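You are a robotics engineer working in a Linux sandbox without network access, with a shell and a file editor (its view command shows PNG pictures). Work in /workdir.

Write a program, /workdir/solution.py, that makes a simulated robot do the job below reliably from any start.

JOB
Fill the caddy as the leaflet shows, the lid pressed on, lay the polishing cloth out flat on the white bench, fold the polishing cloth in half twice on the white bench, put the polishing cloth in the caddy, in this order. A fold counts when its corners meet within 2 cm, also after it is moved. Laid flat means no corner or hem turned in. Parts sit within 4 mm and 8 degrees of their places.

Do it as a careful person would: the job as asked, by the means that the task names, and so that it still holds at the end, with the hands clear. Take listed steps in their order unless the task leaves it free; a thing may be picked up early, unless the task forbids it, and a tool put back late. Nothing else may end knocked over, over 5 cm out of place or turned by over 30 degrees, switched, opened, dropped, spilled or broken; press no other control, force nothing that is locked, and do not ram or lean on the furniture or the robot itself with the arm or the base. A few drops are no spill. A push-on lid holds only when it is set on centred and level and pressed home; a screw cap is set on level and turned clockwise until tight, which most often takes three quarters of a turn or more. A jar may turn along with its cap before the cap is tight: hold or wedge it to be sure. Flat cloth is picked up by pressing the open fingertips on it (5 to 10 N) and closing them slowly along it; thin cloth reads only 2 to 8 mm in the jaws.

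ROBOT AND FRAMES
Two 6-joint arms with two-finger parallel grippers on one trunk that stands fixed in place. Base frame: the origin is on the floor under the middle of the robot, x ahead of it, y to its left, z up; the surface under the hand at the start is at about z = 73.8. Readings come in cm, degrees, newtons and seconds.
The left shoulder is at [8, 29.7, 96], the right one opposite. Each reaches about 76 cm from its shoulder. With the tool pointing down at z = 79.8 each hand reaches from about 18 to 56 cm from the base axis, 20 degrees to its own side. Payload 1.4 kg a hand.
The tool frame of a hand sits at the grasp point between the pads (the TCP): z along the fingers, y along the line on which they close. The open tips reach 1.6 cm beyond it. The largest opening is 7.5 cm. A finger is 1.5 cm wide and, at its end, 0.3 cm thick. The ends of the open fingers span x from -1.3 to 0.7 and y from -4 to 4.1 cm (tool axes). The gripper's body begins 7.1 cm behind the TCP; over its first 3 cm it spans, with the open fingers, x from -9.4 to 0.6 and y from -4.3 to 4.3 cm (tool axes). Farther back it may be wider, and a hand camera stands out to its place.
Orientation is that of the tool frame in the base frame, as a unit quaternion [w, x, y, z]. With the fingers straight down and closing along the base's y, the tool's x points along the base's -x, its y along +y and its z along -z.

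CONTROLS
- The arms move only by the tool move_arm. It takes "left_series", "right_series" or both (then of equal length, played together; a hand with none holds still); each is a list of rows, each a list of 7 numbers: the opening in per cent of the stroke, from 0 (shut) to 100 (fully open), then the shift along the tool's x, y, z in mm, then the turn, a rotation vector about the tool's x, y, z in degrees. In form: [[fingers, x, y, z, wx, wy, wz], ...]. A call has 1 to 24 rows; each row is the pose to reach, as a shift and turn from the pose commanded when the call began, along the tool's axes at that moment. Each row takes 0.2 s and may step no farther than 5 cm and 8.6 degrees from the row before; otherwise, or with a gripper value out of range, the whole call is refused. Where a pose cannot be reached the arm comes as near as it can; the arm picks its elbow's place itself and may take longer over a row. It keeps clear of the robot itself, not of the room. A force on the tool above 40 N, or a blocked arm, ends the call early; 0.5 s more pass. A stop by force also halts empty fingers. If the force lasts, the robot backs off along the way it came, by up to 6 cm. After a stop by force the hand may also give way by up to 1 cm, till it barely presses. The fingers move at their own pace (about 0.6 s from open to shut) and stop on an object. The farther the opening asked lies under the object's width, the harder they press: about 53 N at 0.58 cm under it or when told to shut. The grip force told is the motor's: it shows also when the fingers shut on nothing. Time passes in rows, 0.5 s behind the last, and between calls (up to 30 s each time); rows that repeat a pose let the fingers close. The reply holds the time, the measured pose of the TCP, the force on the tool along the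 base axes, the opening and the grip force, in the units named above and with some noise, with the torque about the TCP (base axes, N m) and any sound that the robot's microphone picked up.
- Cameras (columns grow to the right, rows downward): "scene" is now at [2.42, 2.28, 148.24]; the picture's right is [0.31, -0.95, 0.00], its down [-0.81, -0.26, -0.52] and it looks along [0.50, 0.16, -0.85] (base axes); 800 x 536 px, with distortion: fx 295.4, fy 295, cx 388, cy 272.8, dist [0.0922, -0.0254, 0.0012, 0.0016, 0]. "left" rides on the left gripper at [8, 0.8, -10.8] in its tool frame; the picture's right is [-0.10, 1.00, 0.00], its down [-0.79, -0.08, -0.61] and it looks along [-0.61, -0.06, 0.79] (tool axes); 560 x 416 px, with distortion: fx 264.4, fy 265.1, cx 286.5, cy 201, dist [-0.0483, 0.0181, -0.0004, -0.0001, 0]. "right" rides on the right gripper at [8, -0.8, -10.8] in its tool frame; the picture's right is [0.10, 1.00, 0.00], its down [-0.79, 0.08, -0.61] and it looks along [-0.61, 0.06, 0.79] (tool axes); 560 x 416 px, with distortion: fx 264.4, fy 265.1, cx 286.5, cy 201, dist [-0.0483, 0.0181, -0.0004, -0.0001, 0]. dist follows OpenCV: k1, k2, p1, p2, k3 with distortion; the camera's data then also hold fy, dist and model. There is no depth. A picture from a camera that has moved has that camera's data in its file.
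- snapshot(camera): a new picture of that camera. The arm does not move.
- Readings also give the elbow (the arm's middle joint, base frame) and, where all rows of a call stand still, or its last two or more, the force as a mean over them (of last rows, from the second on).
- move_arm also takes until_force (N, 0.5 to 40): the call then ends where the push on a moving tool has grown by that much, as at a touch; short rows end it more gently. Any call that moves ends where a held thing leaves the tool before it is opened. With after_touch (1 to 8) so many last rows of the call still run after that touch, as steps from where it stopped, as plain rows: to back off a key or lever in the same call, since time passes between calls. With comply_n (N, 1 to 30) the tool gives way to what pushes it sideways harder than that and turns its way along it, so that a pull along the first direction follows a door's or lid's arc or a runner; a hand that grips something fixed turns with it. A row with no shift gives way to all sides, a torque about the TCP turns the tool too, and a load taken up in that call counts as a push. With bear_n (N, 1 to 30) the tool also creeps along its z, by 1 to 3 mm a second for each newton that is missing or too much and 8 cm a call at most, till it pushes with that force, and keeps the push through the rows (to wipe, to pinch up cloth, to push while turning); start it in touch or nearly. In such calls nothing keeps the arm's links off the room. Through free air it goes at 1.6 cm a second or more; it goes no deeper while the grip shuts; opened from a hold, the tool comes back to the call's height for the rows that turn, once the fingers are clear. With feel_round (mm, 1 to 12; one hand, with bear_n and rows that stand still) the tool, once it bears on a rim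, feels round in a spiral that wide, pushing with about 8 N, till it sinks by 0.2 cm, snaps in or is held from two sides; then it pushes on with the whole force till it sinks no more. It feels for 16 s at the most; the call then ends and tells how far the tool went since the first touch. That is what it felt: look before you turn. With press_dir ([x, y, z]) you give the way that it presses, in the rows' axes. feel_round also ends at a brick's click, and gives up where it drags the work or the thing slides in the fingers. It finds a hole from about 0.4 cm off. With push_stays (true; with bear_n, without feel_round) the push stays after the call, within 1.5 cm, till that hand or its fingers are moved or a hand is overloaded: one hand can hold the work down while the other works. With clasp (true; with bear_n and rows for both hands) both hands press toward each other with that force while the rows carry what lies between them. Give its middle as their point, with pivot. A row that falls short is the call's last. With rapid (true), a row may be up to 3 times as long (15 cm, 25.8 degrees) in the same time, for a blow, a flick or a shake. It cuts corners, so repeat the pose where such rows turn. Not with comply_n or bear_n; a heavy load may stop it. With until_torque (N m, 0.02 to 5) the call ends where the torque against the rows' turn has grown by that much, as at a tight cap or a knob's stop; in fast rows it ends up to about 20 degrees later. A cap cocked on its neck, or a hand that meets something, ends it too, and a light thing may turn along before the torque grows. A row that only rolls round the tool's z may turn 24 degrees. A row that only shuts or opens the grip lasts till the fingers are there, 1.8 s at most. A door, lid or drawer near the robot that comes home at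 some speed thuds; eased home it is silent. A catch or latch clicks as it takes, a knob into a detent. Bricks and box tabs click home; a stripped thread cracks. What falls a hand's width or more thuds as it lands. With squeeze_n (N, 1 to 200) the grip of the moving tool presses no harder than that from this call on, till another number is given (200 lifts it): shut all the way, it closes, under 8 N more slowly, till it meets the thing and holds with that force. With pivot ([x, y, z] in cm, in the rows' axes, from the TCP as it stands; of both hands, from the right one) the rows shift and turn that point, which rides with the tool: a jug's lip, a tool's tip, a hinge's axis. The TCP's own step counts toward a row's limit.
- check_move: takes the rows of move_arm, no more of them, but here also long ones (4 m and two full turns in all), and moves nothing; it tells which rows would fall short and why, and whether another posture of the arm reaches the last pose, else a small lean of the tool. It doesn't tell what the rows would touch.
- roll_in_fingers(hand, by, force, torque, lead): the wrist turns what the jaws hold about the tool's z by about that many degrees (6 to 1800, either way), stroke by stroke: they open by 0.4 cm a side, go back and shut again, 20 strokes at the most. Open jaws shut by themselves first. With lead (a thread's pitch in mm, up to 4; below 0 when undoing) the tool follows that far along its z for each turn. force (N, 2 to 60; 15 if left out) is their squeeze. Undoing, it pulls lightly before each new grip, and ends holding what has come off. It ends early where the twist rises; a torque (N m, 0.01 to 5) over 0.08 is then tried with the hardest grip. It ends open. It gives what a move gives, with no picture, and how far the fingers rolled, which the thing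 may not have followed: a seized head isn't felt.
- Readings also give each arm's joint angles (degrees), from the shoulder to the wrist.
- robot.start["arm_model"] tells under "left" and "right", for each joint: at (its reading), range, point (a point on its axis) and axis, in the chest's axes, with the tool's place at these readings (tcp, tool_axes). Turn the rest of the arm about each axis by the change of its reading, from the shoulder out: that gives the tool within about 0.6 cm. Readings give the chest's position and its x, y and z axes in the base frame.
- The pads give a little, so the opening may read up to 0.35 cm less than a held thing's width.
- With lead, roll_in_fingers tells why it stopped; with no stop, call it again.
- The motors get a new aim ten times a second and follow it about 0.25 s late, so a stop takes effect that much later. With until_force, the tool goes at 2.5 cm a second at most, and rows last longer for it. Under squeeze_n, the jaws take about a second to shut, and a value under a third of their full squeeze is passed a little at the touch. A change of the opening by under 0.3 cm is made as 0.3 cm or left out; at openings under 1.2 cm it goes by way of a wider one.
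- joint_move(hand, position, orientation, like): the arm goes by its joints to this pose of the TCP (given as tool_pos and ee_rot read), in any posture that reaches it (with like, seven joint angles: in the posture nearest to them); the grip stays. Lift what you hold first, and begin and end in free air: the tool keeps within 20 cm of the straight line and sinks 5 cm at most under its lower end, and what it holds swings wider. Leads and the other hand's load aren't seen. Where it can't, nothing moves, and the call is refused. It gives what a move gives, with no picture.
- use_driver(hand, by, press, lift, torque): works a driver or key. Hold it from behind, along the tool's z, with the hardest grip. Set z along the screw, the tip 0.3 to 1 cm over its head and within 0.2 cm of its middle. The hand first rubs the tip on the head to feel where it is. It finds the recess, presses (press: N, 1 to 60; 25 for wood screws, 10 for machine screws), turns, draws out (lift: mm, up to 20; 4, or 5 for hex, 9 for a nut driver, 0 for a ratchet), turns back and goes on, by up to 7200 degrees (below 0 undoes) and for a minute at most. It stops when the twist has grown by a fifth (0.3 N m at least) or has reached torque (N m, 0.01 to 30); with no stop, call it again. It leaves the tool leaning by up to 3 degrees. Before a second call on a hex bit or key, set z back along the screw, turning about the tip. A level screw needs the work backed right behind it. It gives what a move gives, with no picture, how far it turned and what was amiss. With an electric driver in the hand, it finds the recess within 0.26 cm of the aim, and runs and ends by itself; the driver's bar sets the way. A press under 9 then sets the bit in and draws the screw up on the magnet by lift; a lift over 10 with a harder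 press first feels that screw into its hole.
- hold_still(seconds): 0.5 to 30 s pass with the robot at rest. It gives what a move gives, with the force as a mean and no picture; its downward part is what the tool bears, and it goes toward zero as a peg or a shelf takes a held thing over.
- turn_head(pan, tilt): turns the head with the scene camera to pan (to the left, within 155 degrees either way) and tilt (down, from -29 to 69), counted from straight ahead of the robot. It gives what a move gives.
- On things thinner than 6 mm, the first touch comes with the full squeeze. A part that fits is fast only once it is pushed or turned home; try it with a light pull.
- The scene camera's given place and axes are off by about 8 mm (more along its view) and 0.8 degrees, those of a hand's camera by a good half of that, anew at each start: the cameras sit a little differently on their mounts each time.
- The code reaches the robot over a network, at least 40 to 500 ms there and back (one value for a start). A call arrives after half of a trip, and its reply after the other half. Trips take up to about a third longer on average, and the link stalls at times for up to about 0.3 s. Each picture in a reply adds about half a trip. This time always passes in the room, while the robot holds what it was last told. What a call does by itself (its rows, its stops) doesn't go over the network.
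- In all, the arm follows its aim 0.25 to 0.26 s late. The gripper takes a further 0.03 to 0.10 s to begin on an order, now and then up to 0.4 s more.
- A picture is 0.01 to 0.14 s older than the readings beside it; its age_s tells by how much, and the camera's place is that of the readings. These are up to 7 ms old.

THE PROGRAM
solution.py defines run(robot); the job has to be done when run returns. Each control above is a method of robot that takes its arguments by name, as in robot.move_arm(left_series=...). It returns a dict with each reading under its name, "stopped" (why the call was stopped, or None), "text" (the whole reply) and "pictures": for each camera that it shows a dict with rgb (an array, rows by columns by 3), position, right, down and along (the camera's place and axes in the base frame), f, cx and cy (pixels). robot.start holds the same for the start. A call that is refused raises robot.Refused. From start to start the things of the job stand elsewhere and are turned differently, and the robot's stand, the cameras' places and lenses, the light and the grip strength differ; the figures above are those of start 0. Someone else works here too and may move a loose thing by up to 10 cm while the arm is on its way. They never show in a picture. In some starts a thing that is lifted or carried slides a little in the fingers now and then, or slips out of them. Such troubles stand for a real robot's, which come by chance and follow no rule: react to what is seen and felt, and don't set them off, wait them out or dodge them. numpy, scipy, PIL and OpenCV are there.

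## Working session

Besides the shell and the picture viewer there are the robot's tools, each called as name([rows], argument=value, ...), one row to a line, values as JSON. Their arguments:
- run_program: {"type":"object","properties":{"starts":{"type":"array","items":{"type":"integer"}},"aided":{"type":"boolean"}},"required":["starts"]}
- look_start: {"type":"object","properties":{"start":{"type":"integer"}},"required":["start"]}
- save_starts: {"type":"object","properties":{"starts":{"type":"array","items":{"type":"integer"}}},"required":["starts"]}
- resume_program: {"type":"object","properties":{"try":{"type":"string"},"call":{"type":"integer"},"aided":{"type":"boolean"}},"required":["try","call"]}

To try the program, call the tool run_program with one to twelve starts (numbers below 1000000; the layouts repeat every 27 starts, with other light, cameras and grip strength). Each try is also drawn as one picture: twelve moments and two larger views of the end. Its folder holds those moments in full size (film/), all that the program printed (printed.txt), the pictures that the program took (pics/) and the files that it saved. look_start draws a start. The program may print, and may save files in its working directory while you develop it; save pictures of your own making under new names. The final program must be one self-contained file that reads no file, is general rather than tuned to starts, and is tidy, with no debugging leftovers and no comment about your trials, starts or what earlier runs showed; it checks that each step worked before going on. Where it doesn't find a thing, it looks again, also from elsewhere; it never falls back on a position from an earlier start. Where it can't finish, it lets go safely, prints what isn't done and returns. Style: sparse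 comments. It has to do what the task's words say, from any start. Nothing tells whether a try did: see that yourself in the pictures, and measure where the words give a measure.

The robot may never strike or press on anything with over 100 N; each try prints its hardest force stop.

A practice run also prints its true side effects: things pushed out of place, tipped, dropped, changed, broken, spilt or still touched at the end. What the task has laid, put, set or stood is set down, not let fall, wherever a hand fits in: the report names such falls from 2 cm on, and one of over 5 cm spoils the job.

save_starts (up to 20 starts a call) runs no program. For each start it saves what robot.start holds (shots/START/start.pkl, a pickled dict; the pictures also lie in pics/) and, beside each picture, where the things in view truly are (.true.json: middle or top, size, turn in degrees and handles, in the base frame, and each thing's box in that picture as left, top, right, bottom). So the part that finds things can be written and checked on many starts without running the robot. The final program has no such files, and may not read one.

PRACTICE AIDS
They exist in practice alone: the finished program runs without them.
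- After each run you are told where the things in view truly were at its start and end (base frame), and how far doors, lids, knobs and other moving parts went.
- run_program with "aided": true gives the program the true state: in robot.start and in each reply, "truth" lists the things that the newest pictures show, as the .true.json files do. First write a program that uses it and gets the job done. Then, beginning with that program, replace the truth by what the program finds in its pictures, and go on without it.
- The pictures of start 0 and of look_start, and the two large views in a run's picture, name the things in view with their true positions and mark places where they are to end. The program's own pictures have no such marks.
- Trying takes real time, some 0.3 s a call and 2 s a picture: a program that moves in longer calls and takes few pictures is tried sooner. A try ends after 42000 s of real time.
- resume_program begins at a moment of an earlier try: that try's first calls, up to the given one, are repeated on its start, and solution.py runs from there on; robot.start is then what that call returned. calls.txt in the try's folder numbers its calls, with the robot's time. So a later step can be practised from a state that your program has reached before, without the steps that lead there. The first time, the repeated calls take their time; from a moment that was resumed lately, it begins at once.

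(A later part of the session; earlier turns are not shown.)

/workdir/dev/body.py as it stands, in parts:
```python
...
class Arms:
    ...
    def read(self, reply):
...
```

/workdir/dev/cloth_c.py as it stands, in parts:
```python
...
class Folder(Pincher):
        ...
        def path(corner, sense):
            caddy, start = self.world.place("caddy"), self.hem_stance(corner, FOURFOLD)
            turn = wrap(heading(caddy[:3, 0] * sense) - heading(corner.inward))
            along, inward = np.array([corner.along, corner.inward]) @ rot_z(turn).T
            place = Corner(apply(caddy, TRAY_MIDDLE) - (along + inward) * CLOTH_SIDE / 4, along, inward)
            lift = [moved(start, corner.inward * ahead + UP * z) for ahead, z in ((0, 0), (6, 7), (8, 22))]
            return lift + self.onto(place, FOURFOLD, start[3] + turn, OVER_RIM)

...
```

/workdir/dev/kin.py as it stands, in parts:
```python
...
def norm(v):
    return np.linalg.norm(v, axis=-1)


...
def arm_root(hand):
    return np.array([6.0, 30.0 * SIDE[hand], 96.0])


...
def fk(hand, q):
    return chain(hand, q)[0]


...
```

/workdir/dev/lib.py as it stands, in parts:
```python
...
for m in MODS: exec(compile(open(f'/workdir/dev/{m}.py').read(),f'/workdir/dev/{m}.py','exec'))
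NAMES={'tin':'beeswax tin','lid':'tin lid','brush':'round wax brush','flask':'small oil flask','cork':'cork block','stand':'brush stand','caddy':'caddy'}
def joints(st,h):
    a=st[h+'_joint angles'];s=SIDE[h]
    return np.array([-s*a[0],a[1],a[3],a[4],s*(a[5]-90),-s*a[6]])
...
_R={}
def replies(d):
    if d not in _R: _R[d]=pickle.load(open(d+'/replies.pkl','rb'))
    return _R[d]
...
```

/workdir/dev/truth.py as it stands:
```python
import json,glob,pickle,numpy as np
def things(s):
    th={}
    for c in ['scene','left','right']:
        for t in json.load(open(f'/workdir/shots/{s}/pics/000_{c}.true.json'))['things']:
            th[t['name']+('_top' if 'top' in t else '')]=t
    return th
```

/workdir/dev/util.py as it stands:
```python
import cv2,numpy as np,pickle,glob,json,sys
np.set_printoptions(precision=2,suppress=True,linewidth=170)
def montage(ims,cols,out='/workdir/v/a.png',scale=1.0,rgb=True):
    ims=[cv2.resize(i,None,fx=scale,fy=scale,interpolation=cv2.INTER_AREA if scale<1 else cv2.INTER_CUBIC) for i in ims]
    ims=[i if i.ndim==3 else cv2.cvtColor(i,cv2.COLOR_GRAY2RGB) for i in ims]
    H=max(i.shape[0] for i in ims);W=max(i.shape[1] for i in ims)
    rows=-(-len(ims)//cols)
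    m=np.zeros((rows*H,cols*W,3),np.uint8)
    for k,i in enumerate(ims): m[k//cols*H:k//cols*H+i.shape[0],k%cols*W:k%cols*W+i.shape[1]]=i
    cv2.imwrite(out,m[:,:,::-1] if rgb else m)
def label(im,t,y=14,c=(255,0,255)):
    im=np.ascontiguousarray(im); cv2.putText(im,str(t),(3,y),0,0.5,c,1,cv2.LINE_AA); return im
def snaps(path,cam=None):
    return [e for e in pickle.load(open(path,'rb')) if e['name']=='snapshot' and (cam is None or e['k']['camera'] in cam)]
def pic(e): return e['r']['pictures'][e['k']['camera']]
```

```bash
cd /workdir/dev && for x in "97 108" "70 63"; do set -- $x; echo == $x; d=/workdir/runs/0$1_start$2; a=$(grep -m1 'STAGE tin' $d/log.txt | cut -d' ' -f1); b=$(grep -m1 'lid seated' $d/log.txt | cut -d' ' -f1); ./lg $1 $2 $a $((${b:-$((a+50))}+3)) 'follow\|route\|obs.*caddy\|obs.*flask\|obs.*cork\|obs.*brush\|obs.*stand' 110 | tail -34; cat $d/printed.txt; done
```

```text
== 97 108
81 100s obs left lid 0.96 err [ 0.37 -0.76 0.01]
81 100s obs left tin 0.60 err [ 0.55 -0.72 -0.2 ]
83 102s obs left lid 0.96 err [ 0.39 -0.64 -0.12]
83 102s obs left tin 0.71 err [ 0.55 -0.72 -0.2 ]
83 102s align lid [-0.13 -0.16 -0.12 -0.33 0.77 -0.2 ]
85 103s obs left lid 0.94 err [ 0.52 -0.66 0.03]
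85 103s obs left tin 0.82 err [ 0.53 -0.69 -0.18]
85 103s align lid [ 0.26 -0.12 -0.17 -0.2 0.02 -0.08]
87 104s obs left lid 0.96 err [ 0.47 -0.73 -0.05]
87 104s obs left tin 0.77 err [ 0.53 -0.7 -0.18]
87 104s align lid [ 0.05 -0.09 -0.19 -0.16 0.43 -0.09]
89 106s obs left lid 0.94 err [ 0.48 -0.67 -0.11]
89 106s obs left tin 0.78 err [ 0.53 -0.69 -0.17]
89 106s align lid [-0.11 0.08 -0.03 -0.12 0.17 -0.04]
91 107s obs left lid 0.94 err [ 0.4 -0.67 -0.24]
91 107s obs left tin 0.85 err [ 0.54 -0.79 -0.16]
91 107s align lid [-0.12 0.06 -0.28 -0.11 -0.3 -0.05]
93 109s obs left lid 0.93 err [ 0.37 -0.7 -0.09]
93 109s obs left tin 0.90 err [ 0.52 -0.77 -0.16]
93 109s align lid [ 0.07 -0. 0.16 -0.35 -0.77 0.21]
95 112s press 4 [56.2 -3.78 80.34] 5.79 [-1.4, 0.0, 3.7]
96 113s press 10 [56.18 -3.89 80.02] 5.79 [2.3, -1.4, 8.4]
97 114s press 16 [56.28 -3.84 79.65] 5.78 [-0.7, 0.6, 16.0]
98 116s press 22 [56.28 -3.66 79.23] 5.76 [-3.5, 1.7, 22.9]
99 117s press 28 [56.11 -3.42 78.38] 5.74 [0.5, 0.8, 28.3]
106 127s press 8 [56.86 -4.17 80.48] 0.00 [-3.0, 1.3, 7.9]
107 128s press 16 [57.74 -4.78 79.82] 0.00 [3.1, -1.7, 12.0]
111 133s obs left lid 0.36 err [-0.18 -0.34 -0.59]
113 139s obs None lid 0.64 err [-0.22 -0.51 -0.45]
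113 139s align lid seated [ 0.11 -0.18 0.16 0.98 -0.71 20.01]
113 139s PLAN lid -1.41 right 24 90 -30 False
115 144s obs right lid 0.37 err [-0.21 -0.51 -0.47]
115 144s track right lid 0.27 [57.75 2.59 73.47] False
115 144s SLIP the lid wasn't where it had been seen
Stopped, as no hand can bring the lid to its place. Not packed: lid, brush, flask, cork, cloth.
tin@71 115:the lid wasn't where it had been seen MEET [ 7.3 12.2] all 21.4 xy 21.4 real 224s
== 70 63
35 63s obs right tin 0.73 err [0.41 0.31 0.39]
35 63s align tin seated [-0.02 0.05 0.16 -0.08 0.01 30. ]
35 63s STAGE tin
35 63s PLAN lid -2.63 right 49 0 60 False
37 67s obs right lid 0.79 err [0.11 0.43 0.18]
39 70s obs right lid 0.83 err [0.18 0.33 0.18]
40 72s at grasp [0.04 0.06 0.02] [-15.9, -6.7, 3.4]
43 75s obs right lid 0.88 err [0.2 0.59 0.33]
45 80s obs right lid 0.96 err [0.26 0.3 0.14]
45 80s obs right tin 0.87 err [0.44 0.36 0.33]
47 82s obs right lid 0.92 err [0.4 0.28 0.24]
47 82s obs right tin 0.91 err [0.46 0.36 0.34]
47 82s align lid [-0.23 -0.08 -0.28 0.04 0.75 -0.1 ]
49 84s obs right lid 0.90 err [0.42 0.58 0.33]
49 84s obs right tin 0.91 err [0.48 0.4 0.34]
49 84s align lid [-0.08 -0.06 -0.15 0.01 0.27 -0.07]
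51 86s obs right lid 0.87 err [0.38 0.5 0.29]
51 86s obs right tin 0.90 err [0.49 0.42 0.34]
51 86s align lid [-0.03 -0.07 -0.09 -0.04 -0.19 -0.1 ]
53 90s press 4 [ 62.48 -40.01 80.68] 5.84 [-2.2, 0.8, 5.3]
54 91s press 10 [ 62.53 -39.95 80.28] 5.86 [-2.7, 0.7, 11.7]
55 93s press 16 [ 62.54 -39.91 79.94] 5.84 [-4.6, 0.8, 19.3]
56 94s press 22 [ 62.22 -40.01 79.34] 5.84 [-6.8, 1.7, 25.0]
57 96s press 28 [ 62.07 -39.86 78.76] 5.84 [-8.3, 1.5, 31.1]
64 107s press 8 [ 62.67 -40.04 80.89] 0.00 [2.4, -0.5, 6.1]
65 108s press 16 [ 62.94 -40.1 80.38] 0.00 [2.5, 0.3, 12.2]
66 110s press 24 [ 63.31 -40.24 79.64] 0.00 [7.8, -1.0, 16.2]
70 115s obs right lid 0.41 err [-0.2 0.64 -0.29]
72 121s obs None lid 0.92 err [-0.06 0.7 -0.03]
72 121s align lid seated [-0. 0.11 0.24 -1.53 1.78 60. ]
72 121s PLAN lid -1.78 right 34 30 30 False
74 127s obs right lid 0.36 err [-0.06 0.7 -0.03]
74 127s track right lid 0.27 [ 68.89 -39.06 74.07] False
74 127s SLIP the lid wasn't where it had been seen
Stopped, as no hand can bring the lid to its place. Not packed: lid, brush, flask, cork, cloth.
tin@35 74:the lid wasn't where it had been seen MEET [ 7.9 14.8] all 21.4 xy 21.3 real 157s
```

```bash
cd /workdir/dev && cat > t39.py <<'E'
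from lib import *
import re
for d in sorted(glob.glob('/workdir/runs/0[4-9]*')):
    if not os.path.exists(d+'/log.txt') or not os.path.exists(d+'/replies.pkl'): continue
    L=open(d+'/log.txt').read().splitlines();P=[l.split() for l in L if ' press ' in l]
    if not P: continue
    n0=int(P[0][0]);pl=[l.split() for l in L if 'PLAN lid' in l and int(l.split()[0])<n0][-1]
    R=replies(d);out=''
    h=pl[5];T=fk(h,joints(R[n0][2],h));roll=joints(R[n0][2],h)
    for p in P[:9]: out+=' %s%s'%(p[3],'*' if R[int(p[0])][2].get('heard') else '')
    rel=''
    for n in range(int(P[-1][0]) if len(P)<10 else int(P[8][0]),len(R)):
        t=R[n][2].get('truth');t={x['name']:x for x in ((t['things'] if isinstance(t,dict) else t) if t else [])}
        if 'tin lid' in t and 'beeswax tin' in t: rel=(np.array(t['tin lid']['centre'])-t['beeswax tin']['centre']).round(2);break
    print(d[14:],h[0],'t'+pl[6],'far %.0f'%norm((T[:3,3]-arm_root(h))[:2]),roll[3:].round(),out,rel)
    _R.clear() if False else None
E
python t39.py 2>&1 | sed 's/_start/ /' | sort -k4,4V | cut -c1-120
```

```text
                       ~~~~~~~~~~~~~~~~~~~~~~~~~~~~~~~~~~~~~~~~~~~~~~~~~~~~~~~~~~~~~~~~~~^^^^
  File "/workdir/dev/t39.py", line 7, in <module>
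Traceback (most recent call last):
IndexError: list index out of range
044 11 r t0 far 46 [70.  1. -2.]  4 10 16 22* [0.  0.  1.8]
046 11 r t0 far 46 [71.  0. -2.]  4 10 16* [0.  0.  1.8]
052 11 r t0 far 46 [69.  1. -2.]  4 10 16* [0.  0.  1.8]
052 6 r t0 far 47 [78.  1.  4.]  4 10 16* [0.  0.  1.9]
053 11 r t0 far 46 [69.  1. -2.]  4 10 16* [ 0.  -0.1  1.8]
053 6 r t0 far 47 [71.  1.  3.]  4 10 16* [0.  0.  1.9]
046 15 r t12 far 47 [47.  2. -3.]  4 10 16 22 28* [0.  0.  1.9]
052 10 r t12 far 41 [39. -0. -4.]  4 10 16 22 28 8 16* [0.  0.  1.8]
052 15 r t12 far 47 [50.  1. -3.]  4 10 16* [0.  0.  1.9]
053 15 r t12 far 47 [47.  2. -3.]  4 10 16* [0.  0.  1.9]
044 10 r t24 far 41 [21. -0. -4.]  4 10 16* [0.  0.  1.8]
044 4 r t24 far 49 [19. -2.  3.]  4 10 16* [0.  0.  1.8]
044 8 r t24 far 30 [ 7.  2. -0.]  4 10 16* [0.  0.  1.9]
046 10 r t24 far 41 [20. -1. -4.]  4 10 16* [0.  0.  1.8]
046 14 r t24 far 56 [36.  1. -0.]  4 10* [0.  0.  1.9]
046 3 r t24 far 45 [17. -1.  1.]  4 10 16* [0.  0.  1.9]
046 4 r t24 far 49 [22. -2.  3.]  4 10 16* [0.  0.  1.8]
046 8 r t24 far 30 [8. 1. 0.]  4 10 16* [0.  0.  1.9]
052 4 r t24 far 49 [20. -2.  3.]  4 10 16* [0.  0.  1.8]
052 8 r t24 far 30 [ 7.  1. -0.]  4 10 16* [0.  0.  1.9]
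053 8 r t24 far 30 [ 6. -3. 10.]  4 10 16* [0.  0.  1.9]
044 0 l t34 far 59 [36. -0. -4.]  4 10 16 22 28 8 16* [0.  0.  1.9]
044 9 r t34 far 57 [22. -1.  0.]  4 10 16* [0.  0.  1.9]
046 0 l t34 far 59 [35. -2. -4.]  4 10 16* [0.  0.  1.9]
052 0 l t34 far 59 [36. -2. -4.]  4* [0.  0.  1.9]
052 1 r t34 far 40 [-1. -3.  5.]  4 10 16* [0.  0.  1.9]
052 5 r t34 far 26 [  1. -26.  45.]  4 10 16 22 8 16 24 32 [ 8.7 -5.8 -0.2]
052 7 r t34 far 60 [33. -0. -6.]  4 10 16* [0.  0.  1.9]
052 3 r t42 far 44 [-14.  -4.   2.]  4 10 16* [0.  0.  1.9]
053 3 r t42 far 44 [-18.  -3.   2.]  4 10 16* [0.  0.  1.9]
052 9 r t49 far 56 [-8. -1.  0.]  4 10 16* [0.  0.  1.9]
053 9 r t49 far 57 [-9. -1.  0.]  4 10 16 22 28 8 16 24 [ 0.7 -0.1  2.5]
```

```bash
cd /workdir/dev; wc -l kin.py view.py shapes.py body.py world.py find.py rig.py parts.py outline.py hands.py cloth.py job.py; cat opt.py; cat job.py
```

```text
   163 kin.py
    64 view.py
   256 shapes.py
   181 body.py
   182 world.py
   175 find.py
   254 rig.py
   482 parts.py
   200 outline.py
   263 hands.py
   617 cloth.py
    26 job.py
  2863 total

MAXN = 18; DOWN = 1; LIMIT = 3000
_flaw = Outline.flaw
Outline.flaw = lambda self, sides: _flaw(self, sides) / (2.5 if sides else 1)


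# ---------------------------------------------------------------- the job

def run(robot):
    rig = Folder(robot)
    undone = list(PARTS) + ["cloth"]
    try:
        rig.find_room()
        for hand in HANDS:
            rig.calibrate(hand)
        for name in PARTS:
            rig.fit(name)
            dbg("stage", rig, name)
            undone.remove(name)
        rig.pack_cloth()
        undone.remove("cloth")
    except (Trouble, robot.Refused) as trouble:
        print(f"Stopped, as {trouble}. Not packed: {', '.join(undone)}.")
        with contextlib.suppress(Trouble, robot.Refused):
            for hand in HANDS:
                rig.unload(hand)
            rig.put_down()
    if "bench" in rig.world.slot:
        rig.park()
    dbg("end", rig)
```

```bash
cd /workdir/dev; cat parts.py
```

```text
# ---------------------------------------------------------------- filling the caddy

PAD = np.array([0.0, 0.0, 0.9])
TIPS_AT = {"tin": 2.85, "lid": 0.22, "brush": 8.3, "flask": 3.5, "cork": 2.95}
LID_SEAT = 3.5
TILTS = (-24, -12, 0, 12, 24, 34, 42, 49)
SURE = {"caddy": 0.7, "tin": 0.55, "lid": 0.62, "brush": 0.52, "flask": 0.52, "cork": 0.68, "stand": 0.68}


class Grasp:
    """The tool's pose in a part's axes, and the part's width there."""

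    def __init__(self, name, azimuth, tilt):
        shape, R = SHAPES[name], tool_axes(azimuth, tilt)
        self.azimuth, self.tilt = azimuth, tilt
        self.T = pose(R, np.r_[-(R @ PAD)[:2], TIPS_AT[name] + tip_drop(R)])
        self.width = 2 * (np.abs(R[:2, 1]) @ shape.half[:2] if isinstance(shape, Box) else shape.radius)
        self.opening = min(self.width + 2.0, STROKE)


class Packer(Rig):
    def unfold(self, hand, goal):
        """Takes a folded arm's camera round its own shoulder, reaching out no farther than is needed."""
        for _ in range(8):
            q = self.q[hand]
            way = through(q, np.r_[goal[0], q[1:3], 5, 0, 0], goal - [0, 0, 0, 20, 0, 0])
            if q[2] < 150 or not self.go(hand, thinned(hand, way, 0.4)):
                return
            self.go(hand, [self.q[hand] - [0, 0, 0, 4, 0, 0]])

    def find_room(self):
        """Draws the arms in, then finds the bench and the leaflet."""
        pan, tilt = self.state["head pan, tilt"]
        ways = {}
        for hand in HANDS:
            tucked = np.array([pan + 5 * SIDE[hand], -48, 100, 80, 0, 0])
            self.unfold(hand, tucked)
            T = self.tool(hand)
            rise = self.line(hand, shifted(T, UP * max(0, 96 - T[2, 3])), 3, ease=False)
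            ways[hand] = [(q, self.grip[hand]) for q in thinned(hand, [*rise, *through(rise[-1], tucked)])]
        self.follow(ways)
        for hand in HANDS:
            self.sync(hand)
        for turn in (0, -12, 12, 0):
            if turn or "bench" in self.world.slot:
                self.read(self.robot.turn_head(pan=pan + turn, tilt=tilt))
            view = self.look()
            level = 74.0
            self.world.reset("bench", find_bench(view, level) + [level], [1.5, 1.5, 1.5, 1.0])
            if self.observe(view, "bench", 0.6) >= 0.6:
                break
        else:
            raise Trouble("the bench wasn't found")
        self.balance(view)
        score, T = find_leaflet(view, self.bench)
        if score > 0.35:
            self.world.put("leaflet", T)
        self.survey()

    def calibrate(self, hand):
        """Learns where a hand truly is by looking at the things that the head has seen."""
        self.park([OTHER[hand]])
        things = [self.world.place(name)[:3, 3] for name in self.world.riders(None) if name != "leaflet"]
        middle, count = np.mean(things, 0), 0
        for aside, far in ((0, 32), (-14, 28), (10, 28), (0, 40), (-20, 40)):
            if self.peer(hand, middle + self.bench[:3, 1] * aside, far):
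                view = self.look(hand)
                support = self.world.observe_all(view)
                dbg("calibrate", self, hand, support, self.world.joint_error(hand, self.q[hand]))
                if support >= 0.25:
                    count += 1
                    for name in ["bench"] + self.world.riders(None):
                        if name == "bench" or (name != "leaflet" and self.in_sight(view, name) > 0.5):
                            self.observe(view, name, 0.6)
            if count == 2:
                return

    def track(self, view, name):
        """Finds a thing on the bench afresh; forgets it if its place shows empty."""
        world = self.world
        taken = [(other, world.place(other)) for other in world.riders(None)
                 if other == "caddy" != name or {name, other} == {"stand", "cork"}]
        score, T = find_thing(view, name, self.bench, taken)
        if name in PARTS and name != "lid" and score < 0.74:
            lying = find_thing(view, name, self.bench, taken, True)
            score, T = lying if lying[0] > score + 0.08 else (score, T)
        dbg("track", self, view, name, score, T)
        if score < SURE[name]:
            if name in PARTS and name in world.on and self.in_sight(view, name) > 0.7:
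                world.forget(name)
            return False
        upright = T[2, 2] > 0.9
        spin = 0.0 if upright and isinstance(SHAPES[name], Lathe) else 4.0
        same = name in world.on and world.on[name] is None
        if same:
            d = untwist(inv(world.place(name)) @ T)
            period = {"cork": 180, "stand": 90}.get(name, 360)
            same = norm(d[:3]) < 1.5 and abs(wrap(norm(d[3:]), period)) < 12
        if same:
            world.loosen(name, [0.12, 0.12, 0, 0, 0, spin / 6])
        else:
            world.put(name, T if spin else pose(p=T[:3, 3]), [1.0, 1.0, 0, 0, 0, spin])
        if self.observe(view, name) < 0.5 and same:
            world.put(name, T if spin else pose(p=T[:3, 3]), [1.0, 1.0, 0, 0, 0, spin])
            self.observe(view, name)
        return True

    def survey(self, wanted=("caddy",)):
        """Looks over the bench with the head; for what is missing, with the arms elsewhere and then from the hands."""
        def missing():
            return [name for name in wanted if name not in self.world.on]

        unseen = plane_grid(self.bench @ pose(p=[-13, 0, 0]), (20, 45), 5).reshape(-1, 3)
        for attempt in range(3):
            self.park(watch=unseen)
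            view = self.look()
            self.scan(view, missing() if attempt else ("caddy",) + PARTS + ("stand",))
            if not attempt:
                self.heap = heap_points(view, self.bench, ~self.cover(view, "bench"))
            unseen = unseen[~view.shows(view.project(unseen))]
            if not missing() or not len(unseen):
                break
        for hand, aside in (("right", -22), ("left", 18), ("right", 0), ("left", 0), ("right", -36)):
            if missing():
                self.park([OTHER[hand]])
                if self.peer(hand, apply(self.bench, [-16, aside, 0])):
                    view = self.look(hand)
                    self.world.observe_all(view)
                    self.scan(view, missing())
        if missing():
            raise Trouble(f"the {missing()[0]} wasn't found")

    def scan(self, view, names):
        for name in names:
            if self.world.on.get(name) is None:
                self.track(view, name)

    def peer(self, hand, point, far=30.0):
        """Points a hand's camera at a spot."""
        qs, cost = [], []
        ahead = heading(point - arm_root(hand))
        for tilt in (-30, -15, 0, 15):
            for turn in (-50, -25, 0, 25, 50):
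                R = tool_axes(ahead + turn, tilt)
                q = self.solve(hand, pose(R, point - R @ apply(self.world.mount(hand), [0, -0.25 * far, far])))
                if q is not None:
                    qs.append(q)
                    cost.append(abs(tilt + 15) + 0.4 * abs(turn))
        cost = np.array(cost) + 1e3 * (self.room(hand, qs, STROKE) < 2) if qs else [1e3]
        return np.min(cost) < 1e3 and not self.travel(hand, qs[np.argmin(cost)], STROKE)

    # Planning

    def seat(self, name, turn=0.0):
        """Where a part belongs, turned about its axis."""
        if name == "lid":
            return self.world.place("tin") @ pose(rot_z(turn), UP * LID_SEAT)
        return self.world.place("caddy") @ pose(rot_z(turn), [POCKET[name], POCKET_ROW, CADDY_FLOOR])

    def holds(self, name, T, tilts, taking):
        """How good each (hand, tilt, azimuth) is for taking or leaving the part at T."""
        shape, found = SHAPES[name], {}
        for hand in HANDS:
            trials = {}
            for tilt in tilts:
                for azimuth in range(0, 360, 90 if isinstance(shape, Box) else 10):
                    grasp = Grasp(name, azimuth, tilt)
                    tool = T @ grasp.T
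                    if abs(tool[2, 1]) > 0.1 or tool[2, 2] > -0.4:
                        continue
                    qs = [self.solve(hand, shifted(tool, UP * z)) for z in (-0.5, 4.0)]
                    if qs[0] is not None and qs[1] is not None:
                        gap = round(grasp.opening if taking else grasp.width + 0.7, 1)
                        trials.setdefault(gap, []).append((tilt, azimuth, self.solve(hand, tool, False), qs[1]))
            for gap, entries in trials.items():
                skip = [name, OTHER[hand]] + ["tin"] * (name == "lid" and not taking)
                low, high = (self.room(hand, [e[k] for e in entries], gap, skip=skip) for k in (2, 3))
                for (tilt, azimuth, q, above), room in zip(entries, np.minimum(low, high)):
                    slack = np.min([np.minimum(v - JOINT_MIN, JOINT_MAX - v) for v in (q, above)])
                    if room > 0.25:
                        found[hand, tilt, azimuth] = (-3 * max(0, 1.5 - room) ** 2 - 0.03 * max(0, 10 - slack) ** 2
                                                      - (tilt / 45) ** 2 - (q[4] / 90) ** 2 - (q[5] / 130) ** 2)
        return found

    def transfer(self, name, takes, leaves):
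        """The best way to take and leave with one grasp: (score, hand, grasp, turn at the end)."""
        period = 180 if isinstance(SHAPES[name], Box) else 1
        ends = {}
        for (hand, tilt, azimuth), score in leaves.items():
            key = (hand, tilt, azimuth % period)
            ends[key] = max(ends.get(key, (-np.inf, 0)), (score, azimuth))
        best = (-np.inf,)
        for (hand, tilt, azimuth), score in takes.items():
            end, final = ends.get((hand, tilt, azimuth % period), (-np.inf, 0))
            if score + end > best[0]:
                best = (score + end, hand, Grasp(name, azimuth, tilt), final - azimuth)
        return best

    def free_spots(self, name, count):
        spots = plane_grid(self.bench @ pose(p=[-15, -4, 0]), (13, 28), 2.0).reshape(-1, 3)
        free = np.minimum(*(self.distance(spots + UP * z, [name]) for z in (1, 4)))
        reach = np.max([np.abs(norm(spots[:, :2] - arm_root(hand)[:2]) - 38) for hand in HANDS], 0)
        chosen = []
        for k in np.argsort(0.2 * reach - free):
            if free[k] > SHAPES[name].radius + 1.5 and all(norm(spots[k] - other) > 9 for other in chosen):
                chosen.append(spots[k])
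        return chosen[:count]

    def plan(self, name):
        """The next move of a part: (hand, grasp, turn, bench pose or None for its seat)."""
        T = self.world.place(name)
        tilts = TILTS if T[2, 2] > 0.9 else (-62, -54, -46, 54, 60, 66)
        takes = self.holds(name, T, tilts, True)
        leaves = self.holds(name, self.seat(name), TILTS, False)
        best = self.transfer(name, takes, leaves) + (None,)
        if best[0] < -5:
            for spot in self.free_spots(name, 7):
                for turn in range(0, 180, 30) if isinstance(SHAPES[name], Box) else [0]:
                    relay = pose(rot_z(turn), spot)
                    first = self.transfer(name, takes, self.holds(name, relay, tilts, False))
                    if first[0] - 2 > best[0]:
                        score = first[0] - 2 + max(self.transfer(name, self.holds(name, relay, TILTS, True), leaves)[0], -40)
                        best = max(best, (score, *first[1:], relay), key=by_score)
        dbg("plan", self, name, best, len(takes), len(leaves))
        if not np.isfinite(best[0]) or not leaves:
            raise Trouble(f"no hand can bring the {name} to its place")
        return best[1:]

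    # Handling

    def sight(self, hand, name):
        """Looks at a loose part from close by. False if it isn't where it was thought to be."""
        view = self.look(hand)
        before = self.world.place(name)
        self.world.loosen(name, [0.15, 0.15, 0, 0, 0, 1.0 * (isinstance(SHAPES[name], Box) or before[2, 2] < 0.9)])
        for other in self.world.riders(None):
            if other in ("leaflet", name) or self.in_sight(view, other) < 0.6:
                continue
            if norm(self.world.place(other)[:3, 3] - before[:3, 3]) < 14 + SHAPES[other].radius:
                if self.observe(view, other) < 0.35:
                    self.track(view, other)
        if self.observe(view, name) < 0.5 and not self.track(view, name):
            return False
        d = untwist(inv(before) @ self.world.place(name))
        return norm(d[:3]) < 2.5 and norm(d[3:]) < 15

    def pick(self, hand, name, grasp):
        world = self.world

        def goal(over):
            T = world.place(name) @ grasp.T
            T = shifted(T, UP * max(0, world.level + 0.2 + tip_drop(T) - T[2, 3]))
            top = apply(world.place(name), SHAPES[name].corners)[:, 2].max()
            return T if over is None else shifted(T, UP * (top + over + tip_drop(T) - T[2, 3]))

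        self.park([OTHER[hand]])
        if self.travel(hand, goal(3.5), grasp.opening) or not self.sight(hand, name):
            raise Slip(f"the {name} wasn't where it had been seen")
        for _ in range(3):
            if self.glide(hand, goal(1.0)) or not self.sight(hand, name):
                raise Slip(f"the {name} has moved")
            if norm((self.tool(hand) - goal(1.0))[:2, 3]) < 0.45:
                break
        if self.room(hand, [self.solve(hand, goal(None), False)], grasp.opening, skip=[name])[0] < 0:
            raise Slip(f"something stands in the way of the {name}")
        why = self.glide(hand, goal(None), 0.8, free=False)
        for _ in range(2):
            if not why and norm((self.tool(hand) - goal(None))[:3, 3] * [1, 1, 2 if name == "lid" else 1]) > 0.25:
                why = self.glide(hand, goal(None), 0.5, free=False)
        dbg("at", self, hand, "grasp", goal(None))
        if not why:
            self.jaws(hand, 0.0, 3, squeeze_n=200)
        if why or abs(self.gap(hand) - grasp.width + 0.25) > 0.7:
            self.jaws(hand, grasp.opening)
            self.glide(hand, shifted(self.tool(hand), UP * 6))
            raise Slip(f"the {name} wasn't gripped")
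        tool = self.tool(hand)
        T = world.place(name)
        middle = apply(inv(tool) @ T, UP * grasp.T[2, 3])
        boxy = isinstance(SHAPES[name], Box)
        self.doubt[hand][1:4, 0, 0] += 0.15
        world.put(name, shifted(T, -tool[:3, 1] * middle[1]), [0.25, 0.2, 0.15, 1.5, 1.5, 4.0 if boxy else 1.5], hand)
        self.glide(hand, shifted(tool, UP * 1.6), 0.8)
        self.see_held(self.look(hand), name)

    def see_held(self, view, name):
        hand, world = view.hand, self.world
        if self.gap(hand) > 1.0:
            for doubt, need in (([0.04, 0.02, 0.04, 0.2, 0.5, 0.2], 0.52), ([0.5, 0.1, 0.5, 1.5, 8, 1.5], 0.45)):
                world.loosen(name, doubt)
                if self.observe(view, name, need) >= need:
                    return
        raise Slip(f"the {name} has slipped")

    def see_seat(self, view, name):
        world = self.world
        for doubt in ([0.02, 0.02, 0, 0, 0, 0.1], [0.7, 0.7, 0, 0, 0, 3]):
            world.loosen("caddy", doubt)
            if self.observe(view, "caddy", 0.5) >= 0.5:
                if name == "lid":
                    self.observe(view, "tin", 0.6)
                return True
        return False

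    def tool_for(self, hand, name, T):
        """The tool's pose that brings the held part to T; a round part keeps the jaws' own turn."""
        held = inv(self.tool(hand)) @ self.world.place(name)
        return T @ inv(held)

    def align(self, hand, name, turn, height):
        """Holds the part over its seat, by eye."""
        for attempt in range(7):
            why = self.glide(hand, self.tool_for(hand, name, shifted(self.seat(name, turn), UP * height)), 0.7)
            view = self.look(hand)
            self.see_held(view, name)
            if why or not self.see_seat(view, name):
                return False
            miss = untwist(inv(shifted(self.seat(name, turn), UP * height)) @ self.world.place(name))
            dbg("align", self, name, miss)
            if norm(miss[:3]) > 2.5:
                return False
            if norm(miss[:2]) < 0.07 + 0.012 * attempt and abs(miss[2]) < 0.3 and norm(miss[3:]) < 1.5:
                break
        return True

    def bring(self, hand, name, turn, height):
        """Carries the part to just over its seat, also if the caddy has been moved meanwhile."""
        for _ in range(3):
            over = self.tool_for(hand, name, shifted(self.seat(name, turn), UP * (height + 1.8)))
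            if norm((self.world.tool(hand, self.solve(hand, over, False)) - over)[:3, 3]) > 1:
                break
            self.travel(hand, over)
            view = self.look(hand)
            self.see_held(view, name)
            if self.see_seat(view, name) and self.align(hand, name, turn, height):
                return
            self.glide(hand, shifted(self.tool(hand), UP * 4))
            if not any(self.track(self.look(camera), "caddy") for camera in (None, hand)):
                break
        raise Slip(f"the place for the {name} wasn't reached")

    def lower(self, hand, name, T):
        """Lowers the held part toward T. Gives how far above it has stayed."""
        self.glide(hand, self.tool_for(hand, name, T), 0.4, free=False)
        return self.world.place(name)[2, 3] - T[2, 3]

    def enter(self, hand, name, turn):
        """Lowers the part's foot into its pocket. Where it stands on the rim instead, that tells its true height."""
        def sunk(x):
            return CADDY_TOP - (inv(self.world.place("caddy", x)) @ self.world.place(name, x))[2:3, 3]

        for depth in (0.7, 1.0):
            self.lower(hand, name, shifted(self.seat(name, turn), UP * (POCKET_DEPTH - depth)))
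            view = self.look(hand)
            self.see_held(view, name)
            self.see_seat(view, name)
            dbg("align", self, name + " in", untwist(inv(self.seat(name, turn)) @ self.world.place(name)))
            if sunk(self.world.x)[0] > 0.55:
                return True
        self.world.learn(sunk, self.world.keys_of(view) + ["bench", name], [0.15])
        return False

    def insert(self, hand, name, turn):
        for _ in range(6):
            self.bring(hand, name, turn, POCKET_DEPTH + 0.35)
            for push, enough in ((0.15, 0.2), (0.6, 0.3), (1.2, 0.5)) if self.enter(hand, name, turn) else ():
                if self.lower(hand, name, shifted(self.seat(name, turn), -UP * push)) - push < enough:
                    self.release(hand, name, self.seat(name, turn), "caddy")
                    return True
            rise = self.seat(name)[2, 3] + POCKET_DEPTH + 1 - self.world.place(name)[2, 3]
            self.glide(hand, shifted(self.tool(hand), UP * rise))
        raise Slip(f"the {name} didn't go into its pocket")

    def press(self, hand, forces):
        """Pushes straight down, harder and harder, till something snaps home."""
        q = self.q[hand]
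        for force in forces:
            order = self.pushing(hand, q, -UP * force)
            why = self.play({hand: [(between, self.grip[hand]) for between in np.linspace(self.order[hand], order, 4)[1:]]})
            dbg("say", self, hand, f"press {force}")
            if why or self.snapped() or norm((fk(hand, q) - fk(hand, self.q[hand]))[:2, 3]) > 0.8:
                break
        q = self.q[hand]
        self.play({hand: [(self.pushing(hand, q, -UP * share * force), self.grip[hand]) for share in (0.6, 0.25, 0)]})
        self.way[hand] = np.zeros(6)
        return self.snapped()

    def snapped(self):
        return any("snap" in sound or "click" in sound for sound in self.heard)

    def cap(self, hand, turn):
        """Sets the lid on the tin and presses it home, if need be with the shut fingertips."""
        self.bring(hand, "lid", turn, SHAPES["tin"].height - LID_SEAT + 0.3)
        self.heard = []
        self.lower(hand, "lid", shifted(self.seat("lid", turn), UP * 0.2))
        home = self.press(hand, (4, 10, 16, 22, 28))
        self.release(hand, "lid", self.seat("lid", turn), "caddy")
        if not home:
            R = self.tool(hand)[:3, :3]
            tips = FINGER_OUTLINE[2:] * [1, 0, 1] @ R.T
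            over = pose(R, apply(self.seat("lid"), UP * SHAPES["lid"].height) - tips[np.argmin(tips[:, 2])])
            self.jaws(hand, 0.0)
            self.glide(hand, shifted(over, UP * 1.5))
            self.glide(hand, over, 0.5, free=False)
            home = self.press(hand, (8, 16, 24, 32))
            self.glide(hand, shifted(over, UP * 3.5))
            self.jaws(hand, STROKE)
        return home

    def release(self, hand, name, T, on=None):
        boxy = isinstance(SHAPES[name], Box)
        self.jaws(hand, min(self.gap(hand) + 1.0, STROKE), 3)
        self.world.put(name, T, [0.1, 0.1, 0.05, 0.5, 0.5, 2.0 * boxy] if on else [0.4, 0.4, 0, 0, 0, 3.0 * boxy], on)
        self.doubt[hand][1:4, 0, 0] += 0.15
        tool = self.tool(hand)
        top = apply(T, SHAPES[name].corners)[:, 2].max()
        self.glide(hand, shifted(tool, UP * (top + 2.5 + tip_drop(tool) - tool[2, 3])), 1.0)

    def set_down(self, hand, name, T):
        self.travel(hand, self.tool_for(hand, name, shifted(T, UP * 2.0)))
        self.see_held(self.look(hand), name)
        self.lower(hand, name, shifted(T, UP * 0.7))
        for push in np.arange(0.1, 1.6, 0.35):
            if self.lower(hand, name, shifted(T, -UP * push)) > 0.3:
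                break
        self.release(hand, name, T)

    def seated(self, hand, name):
        """Whether the part is seen to sit in its place."""
        for camera in (hand, None):
            view = self.look(camera)
            self.see_seat(view, None)
            self.world.loosen(name, [0.1, 0.1, 0.25, 2, 2, 0])
            if self.observe(view, name, 0.45) >= 0.45:
                miss = inv(self.seat(name)) @ self.world.place(name)
                dbg("align", self, name + " seated", untwist(miss))
                return norm(miss[:3, 3]) < 0.4 and miss[2, 2] > np.cos(np.radians(8))
            self.park()
        self.world.forget(name)
        return False

    def unload(self, hand):
        """After a mishap: puts down what the hand may still hold."""
        for name in self.world.riders(hand):
            if self.gap(hand) > 1.0:
                tool, here = self.tool(hand), self.world.place(name)
                drop = here[2, 3] - apply(here, SHAPES[name].corners)[:, 2].min()
                spots = sorted(self.free_spots(name, 12), key=lambda spot: norm(spot - here[:3, 3]))
                for spot in spots:
                    turn = rot_z(heading(spot - arm_root(hand)) - heading(tool[:3, 3] - arm_root(hand)))
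                    T = pose(turn @ here[:3, :3], spot + UP * drop)
                    q = self.solve(hand, self.tool_for(hand, name, T))
                    if q is not None and self.room(hand, [q], self.gap(hand) + 1)[0] > 0.3:
                        self.travel(hand, self.tool_for(hand, name, shifted(T, UP * 3)))
                        for push in np.arange(-2.0, 1.6, 0.5):
                            if self.lower(hand, name, shifted(T, -UP * push)) > 0.4:
                                break
                        break
                self.release(hand, name, self.world.place(name))
            self.world.forget(name)

    def fit(self, name):
        """Brings one part to its place and sees that it sits there."""
        for _ in range(9):
            if name not in self.world.on:
                self.survey(("caddy", name))
            hand, grasp, turn, relay = self.plan(name)
            try:
                self.pick(hand, name, grasp)
                if relay is not None:
                    self.set_down(hand, name, relay @ pose(rot_z(turn)))
                    continue
                home = self.cap(hand, turn) if name == "lid" else self.insert(hand, name, turn)
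                if self.seated(hand, name) and home:
                    return
            except Slip as slip:
                dbg("slip", self, slip)
                self.unload(hand)
                self.survey(("caddy", name))
        raise Trouble(f"the {name} isn't in its place")
```

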